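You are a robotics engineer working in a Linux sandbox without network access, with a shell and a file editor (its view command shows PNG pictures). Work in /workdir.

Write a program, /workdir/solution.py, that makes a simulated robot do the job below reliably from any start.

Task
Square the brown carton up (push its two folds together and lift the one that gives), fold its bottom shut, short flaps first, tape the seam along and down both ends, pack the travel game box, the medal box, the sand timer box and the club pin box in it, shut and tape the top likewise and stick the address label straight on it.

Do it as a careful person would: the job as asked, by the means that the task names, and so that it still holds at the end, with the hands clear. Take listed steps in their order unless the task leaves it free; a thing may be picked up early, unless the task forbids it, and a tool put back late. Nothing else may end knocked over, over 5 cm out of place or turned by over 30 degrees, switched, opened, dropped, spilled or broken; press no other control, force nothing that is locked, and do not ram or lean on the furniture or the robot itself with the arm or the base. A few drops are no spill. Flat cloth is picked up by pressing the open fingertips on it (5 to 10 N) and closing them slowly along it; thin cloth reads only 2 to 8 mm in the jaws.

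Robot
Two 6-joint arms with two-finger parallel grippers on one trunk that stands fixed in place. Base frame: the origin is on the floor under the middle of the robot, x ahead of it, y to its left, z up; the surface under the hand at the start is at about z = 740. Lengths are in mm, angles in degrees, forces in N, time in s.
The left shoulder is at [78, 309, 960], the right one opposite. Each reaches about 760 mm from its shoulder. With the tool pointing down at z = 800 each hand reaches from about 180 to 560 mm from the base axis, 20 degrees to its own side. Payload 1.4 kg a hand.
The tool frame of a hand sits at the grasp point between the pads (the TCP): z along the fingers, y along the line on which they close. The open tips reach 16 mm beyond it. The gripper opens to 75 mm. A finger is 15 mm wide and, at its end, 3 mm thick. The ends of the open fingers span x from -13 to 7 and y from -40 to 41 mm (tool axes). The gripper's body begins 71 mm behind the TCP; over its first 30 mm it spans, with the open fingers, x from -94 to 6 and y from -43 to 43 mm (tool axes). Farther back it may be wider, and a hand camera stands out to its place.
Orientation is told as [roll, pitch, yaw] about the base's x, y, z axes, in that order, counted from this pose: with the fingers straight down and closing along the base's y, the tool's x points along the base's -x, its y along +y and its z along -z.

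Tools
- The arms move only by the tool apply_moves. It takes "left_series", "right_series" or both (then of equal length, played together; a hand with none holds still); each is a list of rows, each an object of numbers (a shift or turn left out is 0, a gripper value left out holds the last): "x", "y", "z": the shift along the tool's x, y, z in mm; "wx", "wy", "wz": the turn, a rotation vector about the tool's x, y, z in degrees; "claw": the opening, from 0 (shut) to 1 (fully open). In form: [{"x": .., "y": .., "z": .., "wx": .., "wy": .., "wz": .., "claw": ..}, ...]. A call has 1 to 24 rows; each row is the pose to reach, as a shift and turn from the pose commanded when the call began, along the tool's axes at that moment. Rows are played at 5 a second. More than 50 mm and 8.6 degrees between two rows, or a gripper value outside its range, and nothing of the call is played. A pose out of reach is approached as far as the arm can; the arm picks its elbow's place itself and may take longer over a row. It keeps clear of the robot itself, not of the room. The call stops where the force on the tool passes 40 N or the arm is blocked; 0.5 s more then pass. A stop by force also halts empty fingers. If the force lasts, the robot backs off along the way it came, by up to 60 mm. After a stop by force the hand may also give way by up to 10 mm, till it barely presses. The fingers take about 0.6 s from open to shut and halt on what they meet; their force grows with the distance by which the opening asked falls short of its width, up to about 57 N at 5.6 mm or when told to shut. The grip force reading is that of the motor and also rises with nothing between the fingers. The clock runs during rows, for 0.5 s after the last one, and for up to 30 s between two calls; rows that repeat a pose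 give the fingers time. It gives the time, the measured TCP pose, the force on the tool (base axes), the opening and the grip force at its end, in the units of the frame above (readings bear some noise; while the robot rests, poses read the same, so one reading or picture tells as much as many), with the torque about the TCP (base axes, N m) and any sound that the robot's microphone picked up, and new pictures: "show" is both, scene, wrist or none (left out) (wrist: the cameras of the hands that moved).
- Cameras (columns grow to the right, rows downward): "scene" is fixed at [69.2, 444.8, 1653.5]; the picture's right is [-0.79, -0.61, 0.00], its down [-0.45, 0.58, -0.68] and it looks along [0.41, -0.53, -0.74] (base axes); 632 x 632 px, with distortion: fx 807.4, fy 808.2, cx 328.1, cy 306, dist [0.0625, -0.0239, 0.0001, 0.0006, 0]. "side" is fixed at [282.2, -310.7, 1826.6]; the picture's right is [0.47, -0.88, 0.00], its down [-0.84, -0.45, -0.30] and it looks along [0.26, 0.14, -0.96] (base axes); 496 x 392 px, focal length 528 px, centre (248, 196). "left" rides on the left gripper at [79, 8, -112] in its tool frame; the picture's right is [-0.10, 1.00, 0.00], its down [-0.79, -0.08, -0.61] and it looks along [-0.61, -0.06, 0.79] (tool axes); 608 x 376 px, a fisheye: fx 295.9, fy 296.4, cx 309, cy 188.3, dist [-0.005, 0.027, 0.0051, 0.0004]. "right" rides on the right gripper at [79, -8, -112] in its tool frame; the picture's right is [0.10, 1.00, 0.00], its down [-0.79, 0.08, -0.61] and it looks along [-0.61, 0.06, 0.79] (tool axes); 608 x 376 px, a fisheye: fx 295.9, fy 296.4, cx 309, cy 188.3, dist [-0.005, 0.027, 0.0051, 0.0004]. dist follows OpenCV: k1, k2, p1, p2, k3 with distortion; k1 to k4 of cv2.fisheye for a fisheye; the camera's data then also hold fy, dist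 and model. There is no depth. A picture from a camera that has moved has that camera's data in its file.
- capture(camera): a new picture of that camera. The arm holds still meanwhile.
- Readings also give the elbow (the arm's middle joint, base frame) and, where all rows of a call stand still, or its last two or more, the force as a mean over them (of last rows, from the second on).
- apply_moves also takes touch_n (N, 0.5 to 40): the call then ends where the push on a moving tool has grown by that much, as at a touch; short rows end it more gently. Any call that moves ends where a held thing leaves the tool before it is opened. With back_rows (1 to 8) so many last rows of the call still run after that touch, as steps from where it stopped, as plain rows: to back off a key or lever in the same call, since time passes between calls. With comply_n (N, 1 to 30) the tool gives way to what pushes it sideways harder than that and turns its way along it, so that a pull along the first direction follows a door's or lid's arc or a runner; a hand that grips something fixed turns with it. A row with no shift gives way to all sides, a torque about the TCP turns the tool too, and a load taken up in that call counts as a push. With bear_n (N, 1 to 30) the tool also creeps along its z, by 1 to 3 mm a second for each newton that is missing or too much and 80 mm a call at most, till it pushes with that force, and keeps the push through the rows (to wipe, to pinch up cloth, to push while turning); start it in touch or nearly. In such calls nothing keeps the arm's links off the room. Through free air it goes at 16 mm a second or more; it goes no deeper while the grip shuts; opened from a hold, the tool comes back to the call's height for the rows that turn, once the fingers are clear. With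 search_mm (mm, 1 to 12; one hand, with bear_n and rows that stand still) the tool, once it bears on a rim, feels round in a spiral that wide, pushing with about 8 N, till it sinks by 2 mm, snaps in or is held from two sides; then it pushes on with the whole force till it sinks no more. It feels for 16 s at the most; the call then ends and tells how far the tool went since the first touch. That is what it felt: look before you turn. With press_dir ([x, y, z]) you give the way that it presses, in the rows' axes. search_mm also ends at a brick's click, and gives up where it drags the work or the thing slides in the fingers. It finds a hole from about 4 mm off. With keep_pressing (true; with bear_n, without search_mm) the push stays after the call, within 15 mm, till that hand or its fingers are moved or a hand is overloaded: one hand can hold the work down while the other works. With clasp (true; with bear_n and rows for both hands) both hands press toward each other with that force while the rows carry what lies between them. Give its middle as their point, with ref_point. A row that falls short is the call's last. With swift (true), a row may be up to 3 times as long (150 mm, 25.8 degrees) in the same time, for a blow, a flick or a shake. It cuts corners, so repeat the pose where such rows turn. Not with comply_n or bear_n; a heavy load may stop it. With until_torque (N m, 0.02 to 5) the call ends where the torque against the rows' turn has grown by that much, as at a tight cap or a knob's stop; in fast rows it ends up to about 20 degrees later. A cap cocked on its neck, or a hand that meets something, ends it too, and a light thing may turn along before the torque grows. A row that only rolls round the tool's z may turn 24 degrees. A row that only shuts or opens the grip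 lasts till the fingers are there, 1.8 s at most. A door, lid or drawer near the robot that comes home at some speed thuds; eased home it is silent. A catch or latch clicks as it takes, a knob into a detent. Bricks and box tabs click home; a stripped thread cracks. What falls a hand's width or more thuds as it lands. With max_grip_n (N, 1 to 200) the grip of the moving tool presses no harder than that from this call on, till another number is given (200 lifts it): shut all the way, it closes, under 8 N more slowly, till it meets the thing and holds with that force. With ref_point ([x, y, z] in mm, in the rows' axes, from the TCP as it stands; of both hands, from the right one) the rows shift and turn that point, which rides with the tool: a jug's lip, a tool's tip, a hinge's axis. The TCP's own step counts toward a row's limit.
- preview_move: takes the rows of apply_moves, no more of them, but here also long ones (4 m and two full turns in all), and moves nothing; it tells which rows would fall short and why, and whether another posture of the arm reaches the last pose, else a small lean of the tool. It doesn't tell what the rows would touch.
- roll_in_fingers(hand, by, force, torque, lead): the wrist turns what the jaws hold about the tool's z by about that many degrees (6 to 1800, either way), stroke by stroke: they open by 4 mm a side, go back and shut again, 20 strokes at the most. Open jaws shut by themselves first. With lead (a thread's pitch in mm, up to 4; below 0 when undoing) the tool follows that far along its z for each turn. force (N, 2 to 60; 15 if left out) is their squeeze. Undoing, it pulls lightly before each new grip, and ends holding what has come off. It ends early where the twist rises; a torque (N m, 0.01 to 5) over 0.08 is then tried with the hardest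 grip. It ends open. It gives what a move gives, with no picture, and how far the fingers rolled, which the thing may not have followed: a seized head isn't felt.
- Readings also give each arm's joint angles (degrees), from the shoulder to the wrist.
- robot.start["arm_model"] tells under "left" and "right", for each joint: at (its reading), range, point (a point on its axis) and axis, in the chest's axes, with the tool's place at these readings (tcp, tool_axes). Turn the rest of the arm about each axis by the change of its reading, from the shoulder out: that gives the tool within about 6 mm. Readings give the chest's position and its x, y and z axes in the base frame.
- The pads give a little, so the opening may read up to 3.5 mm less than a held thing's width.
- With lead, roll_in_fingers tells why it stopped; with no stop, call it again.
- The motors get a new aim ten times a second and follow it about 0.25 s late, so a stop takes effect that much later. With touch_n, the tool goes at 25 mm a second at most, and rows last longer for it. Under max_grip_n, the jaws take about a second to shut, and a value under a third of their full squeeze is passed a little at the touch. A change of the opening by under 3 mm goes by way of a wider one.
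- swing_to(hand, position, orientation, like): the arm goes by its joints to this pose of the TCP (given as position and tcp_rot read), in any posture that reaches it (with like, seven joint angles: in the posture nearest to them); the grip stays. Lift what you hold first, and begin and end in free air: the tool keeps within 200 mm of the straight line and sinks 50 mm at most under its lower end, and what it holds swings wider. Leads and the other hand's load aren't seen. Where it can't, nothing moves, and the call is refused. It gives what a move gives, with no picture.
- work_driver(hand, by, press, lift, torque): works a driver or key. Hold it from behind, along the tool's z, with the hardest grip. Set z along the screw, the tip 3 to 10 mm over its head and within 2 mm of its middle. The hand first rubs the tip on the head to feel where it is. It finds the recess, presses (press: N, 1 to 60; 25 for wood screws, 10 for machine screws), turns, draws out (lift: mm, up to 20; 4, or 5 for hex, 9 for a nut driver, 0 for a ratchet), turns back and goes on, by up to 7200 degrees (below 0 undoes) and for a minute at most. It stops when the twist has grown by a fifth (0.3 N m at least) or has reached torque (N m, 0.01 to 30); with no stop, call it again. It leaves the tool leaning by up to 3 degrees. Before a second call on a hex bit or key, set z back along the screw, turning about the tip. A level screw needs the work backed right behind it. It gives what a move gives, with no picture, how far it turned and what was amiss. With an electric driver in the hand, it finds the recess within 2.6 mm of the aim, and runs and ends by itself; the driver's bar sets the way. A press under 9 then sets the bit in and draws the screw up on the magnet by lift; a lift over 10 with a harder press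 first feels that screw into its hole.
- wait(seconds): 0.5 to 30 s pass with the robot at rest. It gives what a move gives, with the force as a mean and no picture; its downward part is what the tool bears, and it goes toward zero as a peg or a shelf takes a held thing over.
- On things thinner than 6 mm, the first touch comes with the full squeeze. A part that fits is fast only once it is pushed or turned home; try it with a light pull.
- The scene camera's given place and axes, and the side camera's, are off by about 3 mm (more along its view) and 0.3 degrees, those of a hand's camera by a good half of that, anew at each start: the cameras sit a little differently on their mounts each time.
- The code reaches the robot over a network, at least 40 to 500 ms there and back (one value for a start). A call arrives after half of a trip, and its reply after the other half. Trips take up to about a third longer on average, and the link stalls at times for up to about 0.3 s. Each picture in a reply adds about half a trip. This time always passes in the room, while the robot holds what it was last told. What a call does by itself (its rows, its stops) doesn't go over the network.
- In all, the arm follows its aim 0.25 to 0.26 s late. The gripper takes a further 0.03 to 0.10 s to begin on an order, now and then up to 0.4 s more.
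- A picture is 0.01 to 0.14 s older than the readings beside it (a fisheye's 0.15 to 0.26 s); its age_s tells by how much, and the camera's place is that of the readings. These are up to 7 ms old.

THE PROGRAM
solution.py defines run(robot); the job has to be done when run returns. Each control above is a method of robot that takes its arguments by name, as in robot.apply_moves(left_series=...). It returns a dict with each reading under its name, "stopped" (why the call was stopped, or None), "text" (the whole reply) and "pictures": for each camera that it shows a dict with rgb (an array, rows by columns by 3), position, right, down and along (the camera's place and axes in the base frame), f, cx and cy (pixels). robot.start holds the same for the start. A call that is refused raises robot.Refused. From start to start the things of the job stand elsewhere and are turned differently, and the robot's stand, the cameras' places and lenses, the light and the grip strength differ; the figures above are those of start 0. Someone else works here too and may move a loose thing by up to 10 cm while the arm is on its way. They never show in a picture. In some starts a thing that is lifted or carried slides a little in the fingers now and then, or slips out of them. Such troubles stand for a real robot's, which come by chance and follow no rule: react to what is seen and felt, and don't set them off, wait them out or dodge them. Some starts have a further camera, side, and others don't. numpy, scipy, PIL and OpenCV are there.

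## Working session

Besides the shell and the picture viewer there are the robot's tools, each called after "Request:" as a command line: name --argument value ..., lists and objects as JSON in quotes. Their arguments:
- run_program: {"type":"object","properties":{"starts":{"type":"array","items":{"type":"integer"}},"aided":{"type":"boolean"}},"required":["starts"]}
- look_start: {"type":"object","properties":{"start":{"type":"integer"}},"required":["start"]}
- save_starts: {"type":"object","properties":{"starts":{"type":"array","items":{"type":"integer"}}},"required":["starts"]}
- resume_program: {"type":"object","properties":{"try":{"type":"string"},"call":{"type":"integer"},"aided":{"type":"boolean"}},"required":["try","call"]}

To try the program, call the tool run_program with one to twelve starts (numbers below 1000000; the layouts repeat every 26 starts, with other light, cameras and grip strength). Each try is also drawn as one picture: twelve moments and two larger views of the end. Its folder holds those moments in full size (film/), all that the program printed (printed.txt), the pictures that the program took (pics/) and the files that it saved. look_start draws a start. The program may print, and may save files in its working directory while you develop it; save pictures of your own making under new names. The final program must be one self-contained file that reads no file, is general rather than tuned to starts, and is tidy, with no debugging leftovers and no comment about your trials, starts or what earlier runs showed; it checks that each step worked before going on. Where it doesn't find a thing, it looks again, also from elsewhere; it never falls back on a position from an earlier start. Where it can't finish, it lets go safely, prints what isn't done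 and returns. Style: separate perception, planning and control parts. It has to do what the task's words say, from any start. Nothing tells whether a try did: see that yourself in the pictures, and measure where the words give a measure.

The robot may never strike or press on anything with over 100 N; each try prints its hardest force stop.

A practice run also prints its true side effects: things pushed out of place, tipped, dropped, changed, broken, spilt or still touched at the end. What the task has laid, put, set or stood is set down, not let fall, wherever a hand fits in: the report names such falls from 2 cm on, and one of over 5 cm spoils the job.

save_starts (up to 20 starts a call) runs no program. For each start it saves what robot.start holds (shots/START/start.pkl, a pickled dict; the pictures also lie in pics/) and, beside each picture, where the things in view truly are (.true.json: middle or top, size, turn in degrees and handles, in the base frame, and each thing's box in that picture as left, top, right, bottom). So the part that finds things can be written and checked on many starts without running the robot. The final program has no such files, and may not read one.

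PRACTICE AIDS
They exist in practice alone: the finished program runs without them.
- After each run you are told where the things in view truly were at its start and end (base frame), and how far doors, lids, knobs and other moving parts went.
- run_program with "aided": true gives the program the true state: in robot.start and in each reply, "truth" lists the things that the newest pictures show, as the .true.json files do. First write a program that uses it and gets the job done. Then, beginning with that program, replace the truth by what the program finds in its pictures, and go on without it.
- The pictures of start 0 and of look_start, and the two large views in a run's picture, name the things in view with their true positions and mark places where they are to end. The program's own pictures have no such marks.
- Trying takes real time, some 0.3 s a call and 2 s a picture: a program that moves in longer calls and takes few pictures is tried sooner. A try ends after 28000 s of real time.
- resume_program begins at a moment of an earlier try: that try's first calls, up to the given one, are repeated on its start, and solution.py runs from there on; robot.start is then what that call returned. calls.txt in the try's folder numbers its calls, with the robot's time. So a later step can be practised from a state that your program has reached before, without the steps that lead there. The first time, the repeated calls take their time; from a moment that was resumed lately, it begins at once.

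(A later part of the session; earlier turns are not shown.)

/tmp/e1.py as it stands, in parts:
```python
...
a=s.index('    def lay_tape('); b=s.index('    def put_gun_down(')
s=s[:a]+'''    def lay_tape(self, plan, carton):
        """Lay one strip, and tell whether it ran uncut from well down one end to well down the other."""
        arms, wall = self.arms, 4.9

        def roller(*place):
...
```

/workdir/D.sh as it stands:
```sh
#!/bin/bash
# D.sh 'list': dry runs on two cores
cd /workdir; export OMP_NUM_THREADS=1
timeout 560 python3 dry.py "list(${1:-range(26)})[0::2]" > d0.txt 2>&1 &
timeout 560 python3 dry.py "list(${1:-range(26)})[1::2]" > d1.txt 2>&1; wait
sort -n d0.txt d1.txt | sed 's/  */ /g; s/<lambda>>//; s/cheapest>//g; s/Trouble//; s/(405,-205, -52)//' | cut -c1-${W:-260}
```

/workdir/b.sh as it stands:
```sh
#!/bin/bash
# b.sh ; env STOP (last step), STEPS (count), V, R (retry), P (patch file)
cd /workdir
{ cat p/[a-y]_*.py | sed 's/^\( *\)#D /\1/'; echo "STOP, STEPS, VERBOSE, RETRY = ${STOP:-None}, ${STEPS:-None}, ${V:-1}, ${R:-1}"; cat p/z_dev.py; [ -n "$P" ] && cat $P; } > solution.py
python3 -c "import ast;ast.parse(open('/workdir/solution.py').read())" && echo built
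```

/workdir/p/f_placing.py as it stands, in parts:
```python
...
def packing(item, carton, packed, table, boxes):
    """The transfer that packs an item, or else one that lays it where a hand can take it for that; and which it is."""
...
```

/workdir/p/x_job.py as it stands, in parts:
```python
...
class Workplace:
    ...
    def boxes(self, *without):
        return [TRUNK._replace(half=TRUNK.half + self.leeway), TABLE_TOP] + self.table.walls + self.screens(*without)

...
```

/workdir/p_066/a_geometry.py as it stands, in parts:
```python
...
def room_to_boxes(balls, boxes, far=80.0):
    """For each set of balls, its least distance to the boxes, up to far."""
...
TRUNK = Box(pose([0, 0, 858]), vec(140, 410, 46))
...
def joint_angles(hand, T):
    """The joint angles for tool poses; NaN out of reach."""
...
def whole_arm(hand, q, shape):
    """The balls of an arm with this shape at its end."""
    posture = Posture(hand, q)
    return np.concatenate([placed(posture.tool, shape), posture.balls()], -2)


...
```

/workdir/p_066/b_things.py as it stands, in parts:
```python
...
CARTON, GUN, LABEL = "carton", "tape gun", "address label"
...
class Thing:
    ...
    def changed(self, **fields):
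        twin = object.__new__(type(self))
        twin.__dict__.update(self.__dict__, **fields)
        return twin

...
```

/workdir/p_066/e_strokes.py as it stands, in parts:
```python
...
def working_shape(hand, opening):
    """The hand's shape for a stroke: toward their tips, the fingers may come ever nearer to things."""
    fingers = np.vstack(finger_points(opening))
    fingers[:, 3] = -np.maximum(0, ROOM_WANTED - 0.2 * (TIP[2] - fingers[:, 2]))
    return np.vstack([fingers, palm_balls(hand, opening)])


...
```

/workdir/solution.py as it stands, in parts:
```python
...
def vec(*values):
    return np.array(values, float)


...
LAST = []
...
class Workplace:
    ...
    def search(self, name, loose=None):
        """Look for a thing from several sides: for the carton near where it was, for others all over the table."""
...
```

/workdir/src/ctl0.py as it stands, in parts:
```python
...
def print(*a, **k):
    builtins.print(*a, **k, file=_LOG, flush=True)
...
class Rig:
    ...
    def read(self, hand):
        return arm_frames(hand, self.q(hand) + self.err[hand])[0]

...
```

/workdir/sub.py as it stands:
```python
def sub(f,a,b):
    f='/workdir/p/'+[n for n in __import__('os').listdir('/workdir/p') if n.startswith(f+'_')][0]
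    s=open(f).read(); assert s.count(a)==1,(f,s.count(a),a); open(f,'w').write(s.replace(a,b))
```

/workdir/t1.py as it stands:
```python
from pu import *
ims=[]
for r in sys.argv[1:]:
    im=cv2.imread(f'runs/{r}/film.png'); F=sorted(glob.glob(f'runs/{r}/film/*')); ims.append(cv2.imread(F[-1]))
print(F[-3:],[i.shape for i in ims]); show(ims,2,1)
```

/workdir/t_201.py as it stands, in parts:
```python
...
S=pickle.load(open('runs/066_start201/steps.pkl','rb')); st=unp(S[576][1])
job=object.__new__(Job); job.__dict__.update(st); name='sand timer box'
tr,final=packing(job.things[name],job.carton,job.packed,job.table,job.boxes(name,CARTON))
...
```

```bash
cd /workdir; python3 - <<'EOF'
from sub import sub
sub('e','''for box in boxes if box is not TRUNK] + [TRUNK]''','''if box.T is not TRUNK.T else box for box in boxes]''')
sub('b','''    rest = np.eye(4)                                            # how it is turned from lying as it should
''','''    rest = np.eye(4)                                            # how it is turned from lying as it should
    failed_grasps = ()                                          # hands and their poses with which it was not carried
''')
EOF
sed -n 88,96p p/e_strokes.py; cat >> t_201.py <<'EOF'
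print()
item=job.things[name]
for lee,keep in ((15,0),(0,1),(0,1),(0,1),(15,1)):
    job.leeway=lee
    if keep: item=item.changed(failed_grasps=(*item.failed_grasps,(tr.hand,item.T@tr.seize)))
    t2,final=packing(item,job.carton,job.packed,job.table,job.boxes(name,CARTON))
    T=item.T@t2.seize; q=joint_angles(t2.hand,T)
    print(lee,len(item.failed_grasps),t2.hand,final,round(t2.cost),q,'trunk',room_to_boxes(whole_arm(t2.hand,q,working_shape(t2.hand,t2.width+8)),[TRUNK]).round(),t2.path[-1][:3,3])
    if keep: tr=t2
EOF
sed -i 's/^job=object.__new__(Job); job.__dict__.update(st);/job=object.__new__(Job); job.__dict__.update(st); job.leeway=0;/' t_201.py; OMP_NUM_THREADS=1 timeout 300 python3 t_201.py | tail -6; cat dry.py
```

```text
    R = ORIENTATIONS[ORIENTATIONS @ SIGHT @ way > cos(50)]
    R, spans = np.concatenate([R] * 3), np.repeat(span * vec(0.85, 1, 1.2), len(R))
    aim = Aim(pose(target - spans[:, None] * (R @ SIGHT) - R @ EYE, R))
    cost = (60 * (1 - R @ SIGHT @ way) + np.abs(spans / span - 1) * 30
            + np.nan_to_num(norm((joint_angles(hand, aim.T) - near) * JOINT_WEIGHT)) / 25)
    wide = [box._replace(half=box.half + 30) if box.T is not TRUNK.T else box for box in boxes]
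    return Aim(aim.T[choose(hand, [(aim, wide)], cost, FULL_OPENING, [other_arm], needed=12).index])



15 0 right True 37 [ 70.  59.  63.  59.  85. -97.] trunk 21.0 [ 383. -245.  765.]
0 1 left False 0 [ 34.  26. 128.  26.  90.  20.] trunk 28.0 [320.  60. 757.]
0 2 right False 2 [60. 65. 55. 61. 90. 74.] trunk 24.0 [320.  80. 757.]
0 3 right False 5 [ 71.  60.  65.  53. 100. -95.] trunk 36.0 [280. -20. 757.]
15 4 left False 12 [29. 51. 94. 60. 84. 14.] trunk 56.0 [320. 100. 757.]
exec(open('/workdir/t_plan.py').read().split("def one(")[0])
import traceback
def log(*a):
    if VERB: print(*a)
def truth_of(n): return ''
class Mock:
    Refused=KeyError
    def __init__(s): s.start=pickle.load(open('/workdir/shots/19/start.pkl','rb')); s.state={**s.start,'stopped':None,'text':'heard rip snap'}; s.n=0; s.t=0; s.pics=0
    def apply_moves(s,**k): s.n+=1; s.t+=.7+.2*len(k.get('left_series') or k['right_series']); return s.state
    def wait(s,seconds): s.n+=1; s.t+=seconds; return s.state
_play=Arms.play
def play(self,paths,openings=None,**o):
    _play(self,paths,openings,**o); st=self.robot.state
    for h in paths: st[h+'_joint angles']=np.insert(joint_angles(h,self.aim[h].T),2,0)
    for h,w in (openings or {}).items(): st[h+'_width']=max(w,self.robot.between.get(h,0) if w==0 else 0)
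Arms.play=play
def look(self,*c,**k): self.robot.pics+=len(c); return []
Arms.look=look; Arms.feel=lambda *a:None
def observe(self,name,loose=None,cameras=('scene',*HANDS)): self.arms.look(*cameras); return 0
shows_label=lambda *a:1; locate=lambda g,*a:g[0]
tape_share=lambda *a: 1; locate_close=lambda t,*a:t
Workplace.observe=observe; Workplace.check_grasp=lambda s,h:None
_pick=Workplace.pick
def pick(self,name,hand,grasp,width,*a,**k):
    self.arms.robot.between={hand:width}; _pick(self,name,hand,grasp,width,*a,**k); self.arms.robot.between={}
    OUT.append(f"{name[:2]}{hand[0].upper()}")
Workplace.pick=pick
_slide=Job.slide
def slide(self,goal): OUT.append('S'+P(self.carton.T)+P(goal.T)); _slide(self,goal)
Job.slide=slide
_lt=Job.lay_tape
Job.lay_tape=lambda s,p,c:(_lt(s,p,c),True)[1]
if os.path.exists('/workdir/dry_patch.py'): exec(open('/workdir/dry_patch.py').read())
def one(s):
    global OUT
    OUT=[f'{s:2d}']; t0=time.process_time(); r=Mock(); r.between={}; job=Job(r); th,job.table=layout(s)
    job.things={CARTON:th['carton'],GUN:th['gun'],LABEL:th['label'],**{n:th[n] for n in Item.SIZES}}
    if os.environ.get('PERT'):
        g=np.random.default_rng(s+100*int(os.environ['PERT'])); common=g.normal(0,6,3)*[1,1,0]; job.table=job.table._replace(edge=job.table.edge+5*g.integers(-2,3))
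        job.things={n:t.changed(T=shifted(t.T,common+g.normal(0,2,3)*[1,1,0])@pose(R=rotation(g.normal(0,1)*Z))) for n,t in job.things.items()}
    for h in HANDS: job.arms.travel(h,Aim(Posture(h,SURVEY[h][0]).tool),UNSEEN,opening=0)
    for name,step in job.steps()[1:]:
        try: step()
        except Exception as e:
            tb=traceback.extract_tb(e.__traceback__)
            OUT.append(f'FAIL [{name}] {e!r} '+'>'.join(f"{f.name}" for f in tb[1:])+f":{tb[-1].lineno}"); break
    print(OUT[0],job.place and P(job.place.T)+P(job.spot.T),*OUT[1:],f'| {r.n} calls {r.pics} pics {r.t:.0f}s cpu {time.process_time()-t0:.0f}',flush=True); return job
VERB=len(sys.argv)>2
if __name__=='__main__':
    for s in eval(sys.argv[1]): one(s)
```

```bash
cd /workdir; cat > F.sh <<'EOF'
#!/bin/bash
cd /workdir
cat p/[a-y]_*.py | grep -v '^ *#D' | python3 -c "
import sys,re
s=sys.stdin.read()
s=re.sub(r'\n+(# =====+\n# [A-Z])',r'\n\n\n\1',s); s=re.sub(r'\n{4,}','\n\n\n',s)
open('/workdir/solution.py','w').write(s.rstrip()+'\n')"
python3 - <<'EOP'
import ast,re,collections
s=open('/workdir/solution.py').read(); t=ast.parse(s)
words=collections.Counter(re.findall(r'[A-Za-z_]\w*',s))
defs=[n.name for n in ast.walk(t) if isinstance(n,(ast.FunctionDef,ast.ClassDef))]+[x.id for n in ast.walk(t) if isinstance(n,ast.Assign) for tg in n.targets for x in ast.walk(tg) if isinstance(x,ast.Name)]+[a.asname or a.name for n in ast.walk(t) if isinstance(n,(ast.Import,ast.ImportFrom)) for a in n.names]
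print(len(s.split('\n')),'lines; unused:',sorted({d for d in defs if words[d]==1}),'; long:',sum(len(l)>140 for l in s.split('\n')))
print([l.strip()[:80] for l in s.split('\n') if re.search(r'\b(log\(|truth|open\(|pickle|LAST|print\(|Spy|TODO)',l) and 'np.log' not in l])
exec(compile(s,'solution','exec'),{})
EOP
EOF
chmod +x F.sh; ./F.sh; grep -n -A1 "^# ====" solution.py | grep -v "====\|^--" | grep "# [A-Z]"; PERT=2 W=200 ./D.sh '[19,20,22,24]' | cut -c1-200
```

```text
3021 lines; unused: ['ROLLER_RADIUS'] ; long: 3
['# Colours by u = log(red / green), v = log(blue / green) and the brightest chann', 'print(f"    starting afresh: {trouble}")', 'print(f"{job.arms.reading[\'time\']:4.0f} s: {name}")', 'print(f"Could not {name}: {trouble}. Not done: {\'; \'.join(left for left, _ in st', 'print("The carton is packed, taped and labelled.")']
24-# MODELS: geometry
176-# MODELS: the robot
302-# MODELS: the things of the job
566-# PERCEPTION: pictures
570-# Colours by u = log(red / green), v = log(blue / green) and the brightest channel.
765-# PERCEPTION: matching shapes to pictures
957-# PERCEPTION: finding things
1223-# PLANNING: ways through free air
1292-# PLANNING: choosing how to hold the hand
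1386-# PLANNING: strokes on the carton
1672-# PLANNING: picking and placing
1897-# PLANNING: where to work
2004-# CONTROL
2006-STIFFNESS = np.radians(vec(80, 80, 80, 10, 10, 10) * 1000)      # N mm for each degree that a joint gives
2235-# THE JOB: looking, picking and placing
2239-# Joint angles from which the hands' cameras see the table from many sides. The first of each is its rest.
2501-# THE JOB: its steps
19 (405,-220, -50)(390,-190, -85) trL meR clL taR S(405,-220, -50)(390,-190, -85) trL trR meL meR saR clL clR taR | 560 calls 185 pics 1148s cpu 21
20 (405,-220, -50)(405,-175, -95) trR meL clL taR taR S(405,-220, -50)(405,-175, -95) trL trR meL meR saL saR clR taR taR | 579 calls 193 pics 1167s cpu 19
22 (405,-220, -50)(405,-175, -95) trL clL S(421,-264, -48)(421,-264, -88) taR taR S(405,-220, -50)(405,-175, -95) trL trR meR saL saR clL clR taR taR | 571 calls 194 pics 1152s cpu 19
24 (405,-220, -50)(405,-175, -95) trR meL taR taR S(405,-220, -50)(405,-175, -95) trL trR meL meR saL saR clL clR taR taR | 581 calls 193 pics 1166s cpu 19
```

```bash
cd /workdir; python3 - <<'EOF'
from sub import sub
sub('b','''    ROLLER, ROLLER_RADIUS = vec(141, -50, 0), 12.5
''','''    ROLLER = vec(141, -50, 0)                                   # the middle of the roller, which is 25 mm thick
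''')
EOF
grep -n "ROLLER" p/*.py | cut -c1-120; rm -rf p_067; cp -r p p_067; R=14 ./b.sh; python3 -c "exec(open('solution.py').read())"; rm -f log.txt
```

```text
p/b_things.py:198:    ROLLER = vec(141, -50, 0)                                   # the middle of the roller, which is 2
p/b_things.py:226:                Box(pose(self.ROLL + 24 * Z), vec(37, 37, 1), True), Box(pose(self.ROLLER), vec(12.5, 
p/e_strokes.py:381:    return reach(lid_point(carton, -along, 0, up), R, apply(inv(grasp), Gun.ROLLER), force[0] * way +
built
```

Request:
run_program --starts '[204,205,206,207]'

```text
start 204: the program ran to its end; ended at 1814 s after 1082 calls; force stops 0; side effects: none; picture: runs/067_start204/film.png
truly, at the start (base frame, mm): brown carton middle [372.0, -212.0, 742.0], turned -49.0 degrees; travel game box middle [446.0, 70.0, 757.0], turned -97.0 degrees; brown carton inside top [338.0, -241.0, 818.0], turned -49.0 degrees; medal box middle [318.0, 102.0, 753.0], turned 91.0 degrees; sand timer box middle [431.0, 244.0, 757.0], turned 8.0 degrees; club pin box middle [319.0, 0.0, 752.0], turned 170.0 degrees; address label middle [556.0, 108.0, 815.0], turned -102.0 degrees; brown carton left wall middle [349.0, -185.0, 748.0], turned to 2.0 degrees (shut 90.0, open 0.0); brown carton left bottom flap middle [284.0, -241.0, 748.0], turned to 0.0 degrees (shut 90.0, open 0.0); brown carton front bottom flap middle [304.0, -270.0, 742.0], turned to 0.0 degrees (shut 90.0, open 0.0); brown carton left top flap middle [413.0, -130.0, 748.0], turned to 0.0 degrees (shut 90.0, open 0.0); brown carton front top flap middle [439.0, -154.0, 742.0], turned to 0.0 degrees (shut 90.0, open 0.0); brown carton back wall middle [470.0, -325.0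, 751.0], turned to 178.0 degrees (shut 90.0, open 0.0); brown carton back bottom flap middle [402.0, -383.0, 751.0], turned to 0.0 degrees (shut 90.0, open 0.0); brown carton back top flap middle [537.0, -267.0, 751.0], turned to 0.0 degrees (shut 90.0, open 0.0); brown carton right bottom flap middle [428.0, -407.0, 744.0], turned to -0.0 degrees (shut 90.0, open 0.0)
truly, at the end (base frame, mm): brown carton middle [464.0, -167.0, 792.0], turned -48.0 degrees; travel game box middle [431.0, -205.0, 764.0], turned 132.0 degrees; medal box middle [437.0, -197.0, 794.0], turned -47.0 degrees; sand timer box middle [386.0, -246.0, 764.0], turned -45.0 degrees; club pin box middle [392.0, -246.0, 793.0], turned -47.0 degrees; address label middle [377.0, -251.0, 845.0], turned -137.0 degrees; brown carton back top flap middle [383.0, -249.0, 843.0], turned to 90.1 degrees (shut 90.0, open 0.0); brown carton back wall middle [355.0, -275.0, 792.0], turned to 92.6 degrees (shut 90.0, open 0.0); brown carton left top flap middle [361.0, -165.0, 835.0], turned to 96.6 degrees (shut 90.0, open 0.0); brown carton right top flap middle [458.0, -276.0, 835.0], turned to 95.6 degrees (shut 90.0, open 0.0); brown carton front top flap middle [436.0, -192.0, 843.0], turned to 90.4 degrees (shut 90.0, open 0.0); brown carton left wall middle [334.0, -138.0, 792.0], turned to 87.4 degrees (shut 90.0, open 0.0); brown carton back bottom flap middle [383.0, -249.0, 742.0], turned to 90.0 degrees (shut 90.0, open 0.0); brown carton right wall middle [485.0, -303.0, 792.0], turned to 87.4 degrees (shut 90.0, open 0.0); brown carton left bottom flap middle [361.0, -165.0, 745.0], turned to 89.7 degrees (shut 90.0, open 0.0); brown carton right bottom flap middle [458.0, -276.0, 745.0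], turned to 89.7 degrees (shut 90.0, open 0.0)
truly, parts that move: brown carton left wall turns from 90 (shut) to 0 (open) degrees: 2 at the start, 2 to 135 on the way, 87.4 at the end; brown carton left bottom flap turns from 90 (shut) to 0 (open) degrees: 0 at the start, 0 to 162.7 on the way, 89.7 at the end; brown carton front bottom flap turns from 90 (shut) to 0 (open) degrees: 0 at the start, -0.7 to 90.5 on the way, 90 at the end; brown carton left top flap turns from 90 (shut) to 0 (open) degrees: 0 at the start, 0 to 162 on the way, 96.6 at the end; brown carton front top flap turns from 90 (shut) to 0 (open) degrees: 0 at the start, -0.4 to 90.5 on the way, 90.4 at the end; brown carton back wall turns from 90 (shut) to 0 (open) degrees: 178 at the start, 45 to 178 on the way, 92.6 at the end; brown carton back bottom flap turns from 90 (shut) to 0 (open) degrees: 0 at the start, 0 to 90.5 on the way, 90 at the end; brown carton back top flap turns from 90 (shut) to 0 (open) degrees: 0 at the start, -0.5 to 90.5 on the way, 90.1 at the end
    starting afresh: the fingers have slid over the folds
    starting afresh: the tape gun has moved
    starting afresh: the tape gun has moved
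    starting afresh: a row was out of reach
all done 1082 1813.6

start 205: the program ran to its end; ended at 1675 s after 981 calls; force stops 0; side effects: none; picture: runs/067_start205/film.png
truly, at the start (base frame, mm): brown carton middle [448.0, -217.0, 742.0], turned -21.0 degrees; travel game box middle [519.0, 80.0, 757.0], turned -95.0 degrees; brown carton inside top [432.0, -258.0, 818.0], turned -21.0 degrees; medal box middle [400.0, 9.0, 753.0], turned -128.0 degrees; sand timer box middle [513.0, 303.0, 757.0], turned 62.0 degrees; club pin box middle [398.0, 109.0, 752.0], turned -1.0 degrees; address label middle [625.0, 213.0, 815.0], turned -121.0 degrees; brown carton left wall middle [415.0, -204.0, 748.0], turned to 2.0 degrees (shut 90.0, open 0.0); brown carton left bottom flap middle [385.0, -283.0, 748.0], turned to 0.0 degrees (shut 90.0, open 0.0); brown carton front bottom flap middle [416.0, -299.0, 742.0], turned to 0.0 degrees (shut 90.0, open 0.0); brown carton left top flap middle [446.0, -125.0, 748.0], turned to 0.0 degrees (shut 90.0, open 0.0); brown carton front top flap middle [480.0, -134.0, 742.0], turned to 0.0 degrees (shut 90.0, open 0.0); brown carton back wall middle [588.0, -270.0, 751.0], turned to 178.0 degrees (shut 90.0, open 0.0); brown carton back bottom flap middle [556.0, -353.0, 751.0], turned to 0.0 degrees (shut 90.0, open 0.0); brown carton back top flap middle [620.0, -187.0, 751.0], turned to 0.0 degrees (shut 90.0, open 0.0); red tape gun middle [500.0, -486.0, 769.0], turned 6.0 degrees
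truly, at the end (base frame, mm): brown carton middle [469.0, -179.0, 792.0], turned -49.0 degrees; travel game box middle [438.0, -213.0, 764.0], turned 132.0 degrees; brown carton inside top [411.0, -230.0, 748.0], turned -49.0 degrees; medal box middle [442.0, -198.0, 794.0], turned 134.0 degrees; sand timer box middle [385.0, -250.0, 763.0], turned -48.0 degrees; club pin box middle [397.0, -257.0, 791.0], turned -49.0 degrees; address label middle [392.0, -255.0, 845.0], turned -140.0 degrees; brown carton back top flap middle [386.0, -260.0, 843.0], turned to 90.0 degrees (shut 90.0, open 0.0); brown carton back wall middle [358.0, -285.0, 792.0], turned to 92.4 degrees (shut 90.0, open 0.0); brown carton left top flap middle [366.0, -176.0, 836.0], turned to 94.6 degrees (shut 90.0, open 0.0); brown carton right top flap middle [461.0, -288.0, 838.0], turned to 92.2 degrees (shut 90.0, open 0.0); brown carton front top flap middle [440.0, -204.0, 843.0], turned to 90.4 degrees (shut 90.0, open 0.0); brown carton left wall middle [339.0, -148.0, 792.0], turned to 87.6 degrees (shut 90.0, open 0.0); brown carton back bottom flap middle [386.0, -260.0, 742.0], turned to 90.0 degrees (shut 90.0, open 0.0); brown carton right wall middle [487.0, -316.0, 792.0], turned to 87.6 degrees (shut 90.0, open 0.0); brown carton left bottom flap middle [366.0, -176.0, 745.0], turned to 89.7 degrees (shut 90.0, open 0.0)
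truly, parts that move: brown carton left wall turns from 90 (shut) to 0 (open) degrees: 2 at the start, 2 to 135 on the way, 87.6 at the end; brown carton left bottom flap turns from 90 (shut) to 0 (open) degrees: 0 at the start, 0 to 162.3 on the way, 89.7 at the end; brown carton front bottom flap turns from 90 (shut) to 0 (open) degrees: 0 at the start, -0.7 to 90.5 on the way, 89.9 at the end; brown carton left top flap turns from 90 (shut) to 0 (open) degrees: 0 at the start, -0.2 to 160.4 on the way, 94.6 at the end; brown carton front top flap turns from 90 (shut) to 0 (open) degrees: 0 at the start, -0.5 to 90.4 on the way, 90.4 at the end; brown carton back wall turns from 90 (shut) to 0 (open) degrees: 178 at the start, 45 to 178 on the way, 92.4 at the end; brown carton back bottom flap turns from 90 (shut) to 0 (open) degrees: 0 at the start, 0 to 90.4 on the way, 90 at the end; brown carton back top flap turns from 90 (shut) to 0 (open) degrees: 0 at the start, -0.7 to 90.4 on the way, 90 at the end
all done 981 1674.9

start 206: the program ran to its end; ended at 1657 s after 911 calls; force stops 0; side effects: none; picture: runs/067_start206/film.png
truly, at the start (base frame, mm): brown carton middle [451.0, -108.0, 742.0], turned -102.0 degrees; travel game box middle [534.0, 97.0, 757.0], turned -93.0 degrees; brown carton inside top [408.0, -99.0, 818.0], turned -102.0 degrees; medal box middle [440.0, 73.0, 753.0], turned 121.0 degrees; sand timer box middle [399.0, 254.0, 757.0], turned -26.0 degrees; club pin box middle [534.0, 317.0, 752.0], turned 9.0 degrees; address label middle [637.0, 157.0, 815.0], turned -70.0 degrees; brown carton left bottom flap middle [375.0, -56.0, 748.0], turned to 0.0 degrees (shut 90.0, open 0.0); brown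 carton front bottom flap middle [364.0, -90.0, 742.0], turned to 0.0 degrees (shut 90.0, open 0.0); brown carton left wall middle [458.0, -74.0, 748.0], turned to 2.0 degrees (shut 90.0, open 0.0); brown carton back bottom flap middle [333.0, -237.0, 751.0], turned to 0.0 degrees (shut 90.0, open 0.0); brown carton back wall middle [420.0, -255.0, 751.0], turned to 178.0 degrees (shut 90.0, open 0.0); brown carton left top flap middle [542.0, -91.0, 748.0], turned to 0.0 degrees (shut 90.0, open 0.0); brown carton front top flap middle [538.0, -126.0, 742.0], turned to 0.0 degrees (shut 90.0, open 0.0); brown carton back top flap middle [507.0, -273.0, 751.0], turned to 0.0 degrees (shut 90.0, open 0.0); label feeder middle [670.0, 169.0, 777.0], turned -70.0 degrees
truly, at the end (base frame, mm): brown carton middle [468.0, -170.0, 792.0], turned -47.0 degrees; travel game box middle [439.0, -208.0, 764.0], turned 133.0 degrees; brown carton inside top [412.0, -222.0, 748.0], turned -47.0 degrees; medal box middle [447.0, -197.0, 794.0], turned -45.0 degrees; sand timer box middle [390.0, -246.0, 764.0], turned 133.0 degrees; club pin box middle [398.0, -249.0, 793.0], turned -47.0 degrees; address label middle [388.0, -251.0, 845.0], turned -137.0 degrees; brown carton back top flap middle [388.0, -253.0, 843.0], turned to 90.0 degrees (shut 90.0, open 0.0); brown carton back wall middle [360.0, -279.0, 792.0], turned to 92.6 degrees (shut 90.0, open 0.0); brown carton left top flap middle [365.0, -169.0, 835.0], turned to 96.2 degrees (shut 90.0, open 0.0); brown carton right top flap middle [463.0, -280.0, 839.0], turned to 89.9 degrees (shut 90.0, open 0.0); brown carton front top flap middle [440.0, -196.0, 843.0], turned to 90.2 degrees (shut 90.0, open 0.0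); brown carton left wall middle [338.0, -143.0, 792.0], turned to 87.4 degrees (shut 90.0, open 0.0); brown carton back bottom flap middle [388.0, -253.0, 742.0], turned to 90.0 degrees (shut 90.0, open 0.0); brown carton right wall middle [490.0, -307.0, 792.0], turned to 87.4 degrees (shut 90.0, open 0.0); brown carton left bottom flap middle [365.0, -170.0, 745.0], turned to 89.7 degrees (shut 90.0, open 0.0)
truly, parts that move: brown carton left bottom flap turns from 90 (shut) to 0 (open) degrees: 0 at the start, 0 to 163.1 on the way, 89.7 at the end; brown carton front bottom flap turns from 90 (shut) to 0 (open) degrees: 0 at the start, -0.7 to 90.5 on the way, 90 at the end; brown carton left wall turns from 90 (shut) to 0 (open) degrees: 2 at the start, 2 to 135 on the way, 87.4 at the end; brown carton back bottom flap turns from 90 (shut) to 0 (open) degrees: 0 at the start, -0.2 to 90.5 on the way, 90 at the end; brown carton back wall turns from 90 (shut) to 0 (open) degrees: 178 at the start, 45 to 178 on the way, 92.6 at the end; brown carton left top flap turns from 90 (shut) to 0 (open) degrees: 0 at the start, 0 to 160.3 on the way, 96.2 at the end; brown carton front top flap turns from 90 (shut) to 0 (open) degrees: 0 at the start, -0.5 to 90.3 on the way, 90.2 at the end; brown carton back top flap turns from 90 (shut) to 0 (open) degrees: 0 at the start, -0.6 to 90.3 on the way, 90 at the end
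all done 911 1656.6

start 207: the program ran to its end; ended at 1457 s after 950 calls; force stops 0; side effects: none; picture: runs/067_start207/film.png
truly, at the start (base frame, mm): brown carton middle [489.0, -159.0, 742.0], turned -70.0 degrees; travel game box middle [454.0, 104.0, 757.0], turned -75.0 degrees; brown carton inside top [447.0, -174.0, 818.0], turned -70.0 degrees; medal box middle [372.0, 259.0, 753.0], turned -18.0 degrees; sand timer box middle [314.0, 122.0, 757.0], turned -166.0 degrees; club pin box middle [611.0, 44.0, 752.0], turned -176.0 degrees; address label middle [577.0, 176.0, 815.0], turned -106.0 degrees; brown carton left bottom flap middle [397.0, -155.0, 748.0], turned to 0.0 degrees (shut 90.0, open 0.0); brown carton front bottom flap middle [406.0, -189.0, 742.0], turned to 0.0 degrees (shut 90.0, open 0.0); brown carton left wall middle [477.0, -126.0, 748.0], turned to 2.0 degrees (shut 90.0, open 0.0); brown carton back bottom flap middle [456.0, -330.0, 751.0], turned to 0.0 degrees (shut 90.0, open 0.0); brown carton left top flap middle [558.0, -98.0, 748.0], turned to 0.0 degrees (shut 90.0, open 0.0); brown carton front top flap middle [573.0, -129.0, 742.0], turned to 0.0 degrees (shut 90.0, open 0.0); brown carton back wall middle [539.0, -300.0, 751.0], turned to 178.0 degrees (shut 90.0, open 0.0); brown carton back top flap middle [623.0, -271.0, 751.0], turned to 0.0 degrees (shut 90.0, open 0.0)
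truly, at the end (base frame, mm): brown carton middle [470.0, -163.0, 792.0], turned -48.0 degrees; travel game box middle [436.0, -198.0, 764.0], turned 132.0 degrees; medal box middle [448.0, -190.0, 794.0], turned 132.0 degrees; sand timer box middle [387.0, -237.0, 764.0], turned 132.0 degrees; address label middle [388.0, -242.0, 845.0], turned -138.0 degrees; brown carton back top flap middle [389.0, -245.0, 843.0], turned to 90.2 degrees (shut 90.0, open 0.0); brown carton back wall middle [360.0, -271.0, 792.0], turned to 92.6 degrees (shut 90.0, open 0.0); brown carton left top flap middle [367.0, -161.0, 834.0], turned to 97.3 degrees (shut 90.0, open 0.0); brown carton right top flap middle [463.0, -273.0, 836.0], turned to 95.0 degrees (shut 90.0, open 0.0); brown carton front top flap middle [442.0, -189.0, 843.0], turned to 90.2 degrees (shut 90.0, open 0.0); brown carton left wall middle [341.0, -134.0, 792.0], turned to 87.4 degrees (shut 90.0, open 0.0); brown carton back bottom flap middle [389.0, -245.0, 742.0], turned to 90.0 degrees (shut 90.0, open 0.0); brown carton right wall middle [490.0, -300.0, 792.0], turned to 87.4 degrees (shut 90.0, open 0.0); brown carton left bottom flap middle [367.0, -161.0, 745.0], turned to 89.7 degrees (shut 90.0, open 0.0); brown carton right bottom flap middle [463.0, -273.0, 745.0], turned to 89.7 degrees (shut 90.0, open 0.0); red tape gun middle [451.0, -502.0, 769.0], turned -3.0 degrees
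truly, parts that move: brown carton left bottom flap turns from 90 (shut) to 0 (open) degrees: 0 at the start, 0 to 162.8 on the way, 89.7 at the end; brown carton front bottom flap turns from 90 (shut) to 0 (open) degrees: 0 at the start, -0.7 to 90.5 on the way, 90 at the end; brown carton left wall turns from 90 (shut) to 0 (open) degrees: 2 at the start, 2 to 135 on the way, 87.4 at the end; brown carton back bottom flap turns from 90 (shut) to 0 (open) degrees: 0 at the start, 0 to 90.5 on the way, 90 at the end; brown carton left top flap turns from 90 (shut) to 0 (open) degrees: 0 at the start, 0 to 162.4 on the way, 97.3 at the end; brown carton front top flap turns from 90 (shut) to 0 (open) degrees: 0 at the start, -0.4 to 90.2 on the way, 90.2 at the end; brown carton back wall turns from 90 (shut) to 0 (open) degrees: 178 at the start, 45 to 178 on the way, 92.6 at the end; brown carton back top flap turns from 90 (shut) to 0 (open) degrees: 0 at the start, -0.8 to 90.4 on the way, 90.2 at the end
all done 950 1456.7
```

```bash
cd /workdir; for s in 204 205 206 207; do echo "--- $s"; grep -E "TROUBLE|FAILED|tape gain|   label \(|thud" runs/067_start$s/log.txt | cut -c1-200;  grep -E "done, cpu" runs/067_start$s/log.txt | tail -1; done; grep -E "== 1[01]|packing|put miss|   width|locate" runs/067_start207/log.txt | sed -n '/== 11/,$p' | head -12 | cut -c1-150; python3 t1.py 067_start204 067_start205 067_start206 067_start207
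```

```text
--- 204
[124] TROUBLE square:2639 the fingers have slid over the folds
[353] TROUBLE tape:2792 > ready_gun:2787 > shift:2495 > carry:2488 > pick:2416 > approach:2405 the tape gun has moved
[366] TROUBLE tape:2792 > ready_gun:2787 > shift:2495 > carry:2488 > pick:2416 > approach:2405 the tape gun has moved
[468]    tape gain [86. 83. 83. 83. 79. 78. 76. 76. 73. 71. 66. 64. 66. 65. 65. 61. 64. 63. 65. 64.]
[471]    tape gain [81. 71. 82. 82. 81. 79.]
[605] TROUBLE <lambda>:3034 > pack:2907 > carry:2488 > pick:2416 > approach:2403 > place_hands:2395 > _spy_travel:3089 > travel:2205 > play:2122 > send:2146 a row was out of reach
[1002]    tape gain [nan 70. 68. 69. 70. 70. 70. 69. 69. 69. 67. 67. 66. 65. 63. 64. 62. 65. 61. 63.]
[1004]    tape gain [77. 74. 83. 73. 81. 73.]
[1080]    label (array([ 376.3, -256.5,  848.2]), -47.942693045950165) [] [ 379.1 -253.   848. ] -48.34433164858544
[1082]    done, cpu 0 wall 3633 {'apply_moves': [786, 2784.8], 'capture': [282, 536.7], 'wait': [14, 190.6]}
--- 205
[415]    tape gain [56. 60. 57. 58. 55. 62. 58. 58. 59. 62. 59. 51. 61. 52. 59. 55. 63. 61. 63. 64.]
[417]    tape gain [83. 81. 84. 79. 83. 76.]
[904]    tape gain [nan nan 51. 51. 50. 50. 53. 52. 53. 53. 56. 60. 58. 66. 59. 61. 59. 65. 61. 62.]
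[907]    tape gain [74. 76. 73. 75. 73. 73.]
[979]    label (array([ 391.1, -248. ,  848.3]), -48.730092239180685) [] [ 383. -254.  848.] -47.61747226532657
[981]    done, cpu 0 wall 3341 {'apply_moves': [720, 2568.7], 'capture': [247, 494.4], 'wait': [14, 177.8]}
--- 206
[359]    tape gain [nan 54. 51. 52. 56. 58. 59. 57. 60. 56. 59. 58. 61. 58. 61. 59. 64. 62. 66. 59.]
[362]    tape gain [79. 78. 80. 77. 76. 82.]
[835]    tape gain [nan nan 52. 51. 55. 54. 56. 58. 60. 59. 59. 58. 58. 59. 61. 57. 59. 60. 63. 61.]
[838]    tape gain [73. 77. 70. 76. 70. 77.]
[909]    label (array([ 382.6, -250.2,  847.7]), -46.84278045627435) [] [ 379.  -251.4  848. ] -46.466890286515536
[911]    done, cpu 0 wall 3302 {'apply_moves': [668, 2534.4], 'capture': [229, 502.6], 'wait': [14, 175.9]}
--- 207
[382]    tape gain [nan 25. 40. 31. 44. 37. 48. 42. 54. 46. 54. 49. 56. 52. 58. 54. 60. 56. 62. nan]
[384]    tape gain [75. 68. 76. 68. 74. 66.]
[874]    tape gain [nan nan 48. 47. 51. 48. 53. 49. 53. 52. 53. 51. 57. 53. 56. 54. 59. 54. 57. nan]
[877]    tape gain [66. 63. 64. 64. 65. 63.]
[948]    label (array([ 384.9, -243.2,  847.8]), -48.04856793648185) [] [ 381.6 -244.1  848. ] -48.09400076372258
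[950]    done, cpu 0 wall 3001 {'apply_moves': [701, 2330.1], 'capture': [235, 407.9], 'wait': [14, 164.7]}
[622] == 11 pack the club pin box t=963
[622]    packing left False 7 [360.  40. 752.]
[625]    locate 1.3 [607.   45.2 752. ] 3.8 support 1.00/49 tint 0.81 {}
[629]    width 39.2 40.0
[635]    put miss [ 5.6 -4.2  3.3]
[636]    put miss [ 4.7 -3.9 -0.1]
[641]    locate 1.3 [357.3  41.7 752. ] -45.4 support 1.00/51 tint 0.80 {}
[641]    packing right True 34 [ 379.2 -248.7  797.9]
[645]    locate 1.3 [358.   43.9 752. ] -45.9 support 1.00/41 tint 0.92 {}
[652]    width 40.9 40.0
[658]    locate 1.3 [ 407.4 -223.2  794. ] -46.7 support 0.92/154 tint 0.92 {'skew': 93}
[666]    put miss [-1.9 -1.2  3.2]
['runs/067_start207/film/09_1358s.png', 'runs/067_start207/film/10_1396s.png', 'runs/067_start207/film/11_1457s.png'] [(400, 640, 3), (400, 640, 3), (400, 640, 3), (400, 640, 3)]
```

View /workdir/view/a.jpg

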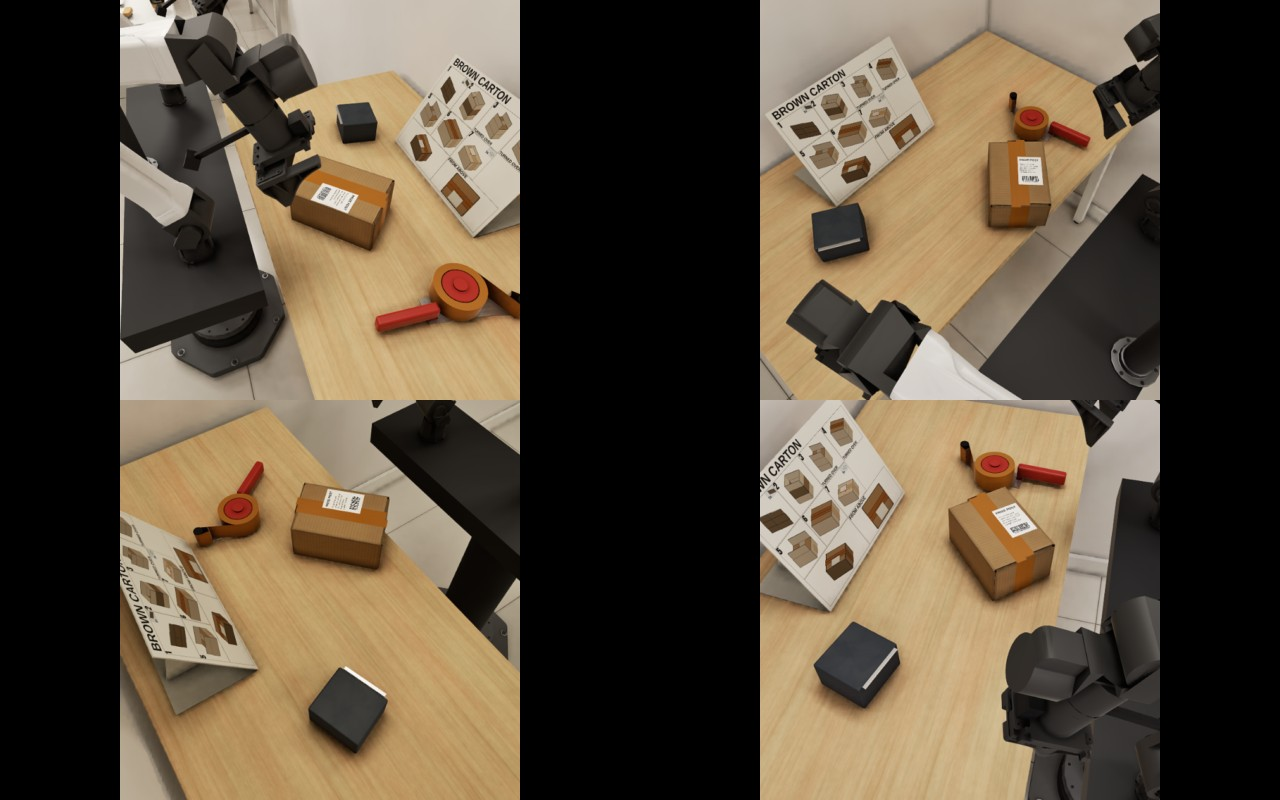

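```bash
cd /workdir; L=runs/067_start204/log.txt; grep -m1 "tape gun" $L; awk -F'[][]' '$2>=345 && $2<=385' $L | cut -c1-170 | head -24; echo ...; awk -F'[][]' '$2>=596 && $2<=622' $L | cut -c1-330 | head -16; grep -h "TEXT" runs/06[67]_*/log.txt | grep -v "heard" | grep -v "robot's body" | cut -c1-210 | head -12
```

```text
[26] tape gun (array([ 510.7, -532.1,  769. ]), -6.9)
[350]    locate 1.3 [ 399.7 -226.5  865.5] -49.8 support 0.86/254 tint 0.96 {'skew': 87, 'near': 51, 'right': 99, 'far': 51, 'left': 101}
[350]    truth [] None 
[350]    learnt [ 400.  -226.7  865.5] -49.8 0.85 [51, 51]
[350]    done, cpu 7 wall 1139 {'apply_moves': [256, 799.5], 'capture': [86, 161.5], 'wait': [8, 125.5]}
[350] == 5 tape the bottom t=634
[353]    locate 1.3 [ 518.2 -545.7  769. ] -11.1 support 0.68/63 tint 0.83 {}
[353]    truth []
[353]    learnt [ 518. -546.  769.] -11.6 0.68 []
[353] TROUBLE tape:2792 > ready_gun:2787 > shift:2495 > carry:2488 > pick:2416 > approach:2405 the tape gun has moved
[362]    locate 1.3 [ 399.6 -226.4  865.5] -49.9 support 0.91/334 tint 0.99 {'skew': 87, 'near': 49, 'right': 98, 'far': 51, 'left': 102}
[362]    truth [] None 
[362]    learnt [ 399.4 -226.3  865.5] -49.8 0.89 [87, 49, 97, 51, 102]
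[366]    locate 1.3 [ 512.  -534.2  769. ] -4.8 support 0.85/123 tint 0.74 {}
[366]    truth []
[366]    learnt [ 511.9 -534.6  769. ] -4.8 0.83 []
[366] TROUBLE tape:2792 > ready_gun:2787 > shift:2495 > carry:2488 > pick:2416 > approach:2405 the tape gun has moved
[375]    locate 1.3 [ 399.6 -226.7  865.5] -49.9 support 0.87/375 tint 0.97 {'skew': 87, 'near': 49, 'right': 95, 'far': 51, 'left': 97}
[375]    truth [] None 
[375]    learnt [ 399.7 -226.8  865.5] -49.9 0.87 [88, 49, 94, 51, 98]
[380]    locate 1.3 [ 507.5 -537.1  769. ] -6.8 support 0.80/79 tint 1.00 {}
[380]    truth []
[380]    learnt [ 507.7 -536.9  769. ] -6.8 0.82 []
[382]    pick miss [-0.5  0.2 -2.1]
[383]    width 21.7 22.0
...
[597]    put miss [-0.   1.  -2.4]
[602]    locate 1.3 [239.2 -20.3 757. ] 90.7 support 0.99/68 tint 0.77 {}
[602]    truth []
[602]    learnt [239.2 -20.4 757. ] 90.6 0.98 []
[602]    packing right True 31 [ 427.1 -203.1  770.3]
[605] TEXT ["right hand out of reach, approached as far as the arm can: row 14 (row 14: the arm would meet the robot's body; short by 18.0 mm and 5.0 degrees)"]
[605] TROUBLE <lambda>:3034 > pack:2907 > carry:2488 > pick:2416 > approach:2403 > place_hands:2395 > _spy_travel:3089 > travel:2205 > play:2122 > send:2146 a row was out of reach
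[616]    locate 1.3 [ 402.  -224.2  794. ] -46.3 support 0.93/334 tint 1.00 {'skew': 93, 'near': -1, 'right': 0, 'far': -1, 'left': 2}
[616]    truth [] None 
[616]    learnt [ 401.8 -223.9  794. ] -46.2 0.93 [-1, 0, 0, 3]
[616]    packing left False 0 [280. -40. 757.]
[619]    locate 1.3 [238.3 -20.6 757. ] 90.6 support 1.00/68 tint 0.78 {}
[619]    truth []
[619]    learnt [238.3 -20.8 757. ] 90.5 1.00 []
[620]    close 1.00 [ 0.  -0.2  0.1]
[622]    pick miss [ 3.6 -0.7 -0.1]
[242] TEXT ['stopped in row 2 (right hand): the held thing left the tool; the commanded pose is now the measured one']
[244] TEXT ['stopped in row 2 (right hand): the held thing left the tool; the commanded pose is now the measured one']
[247] TEXT ['stopped in row 2 (right hand): the held thing left the tool; the commanded pose is now the measured one']
[248] TEXT ['stopped in row 2 (right hand): the held thing left the tool; the commanded pose is now the measured one']
[265] TEXT ['stopped in row 2 (right hand): the held thing left the tool; the commanded pose is now the measured one']
[756] TEXT ['stopped in row 2 (right hand): the held thing left the tool; the commanded pose is now the measured one']
[759] TEXT ['stopped in row 2 (right hand): the held thing left the tool; the commanded pose is now the measured one']
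[778] TEXT ['stopped in row 2 (right hand): the held thing left the tool; the commanded pose is now the measured one']
[589] TEXT ['right hand out of reach, approached as far as the arm can: row 6 (row 6: joint 4 at its end (1 is at the shoulder); short by 12.0 mm and 0.0 degrees)']
[606] TEXT ['right hand out of reach, approached as far as the arm can: row 6 (row 6: joint 4 at its end (1 is at the shoulder); short by 9.0 mm and 0.0 degrees)']
[622] TEXT ['right hand out of reach, approached as far as the arm can: row 6 (row 6: joint 4 at its end (1 is at the shoulder); short by 8.0 mm and 0.0 degrees)']
[637] TEXT ['right hand out of reach, approached as far as the arm can: row 7 (row 7: joint 4 at its end (1 is at the shoulder); short by 11.0 mm and 1.0 degrees)']
```

```bash
cd /workdir && ./F.sh && wc -l solution.py && python3 -c "import ast;ast.parse(open('solution.py').read());print('ok')" && grep -n "open(\|#D\|pickle\|imwrite" solution.py | head
```

```text
3021 lines; unused: [] ; long: 3
['# Colours by u = log(red / green), v = log(blue / green) and the brightest chann', 'print(f"    starting afresh: {trouble}")', 'print(f"{job.arms.reading[\'time\']:4.0f} s: {name}")', 'print(f"Could not {name}: {trouble}. Not done: {\'; \'.join(left for left, _ in st', 'print("The carton is packed, taped and labelled.")']
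3020 solution.py
ok
```

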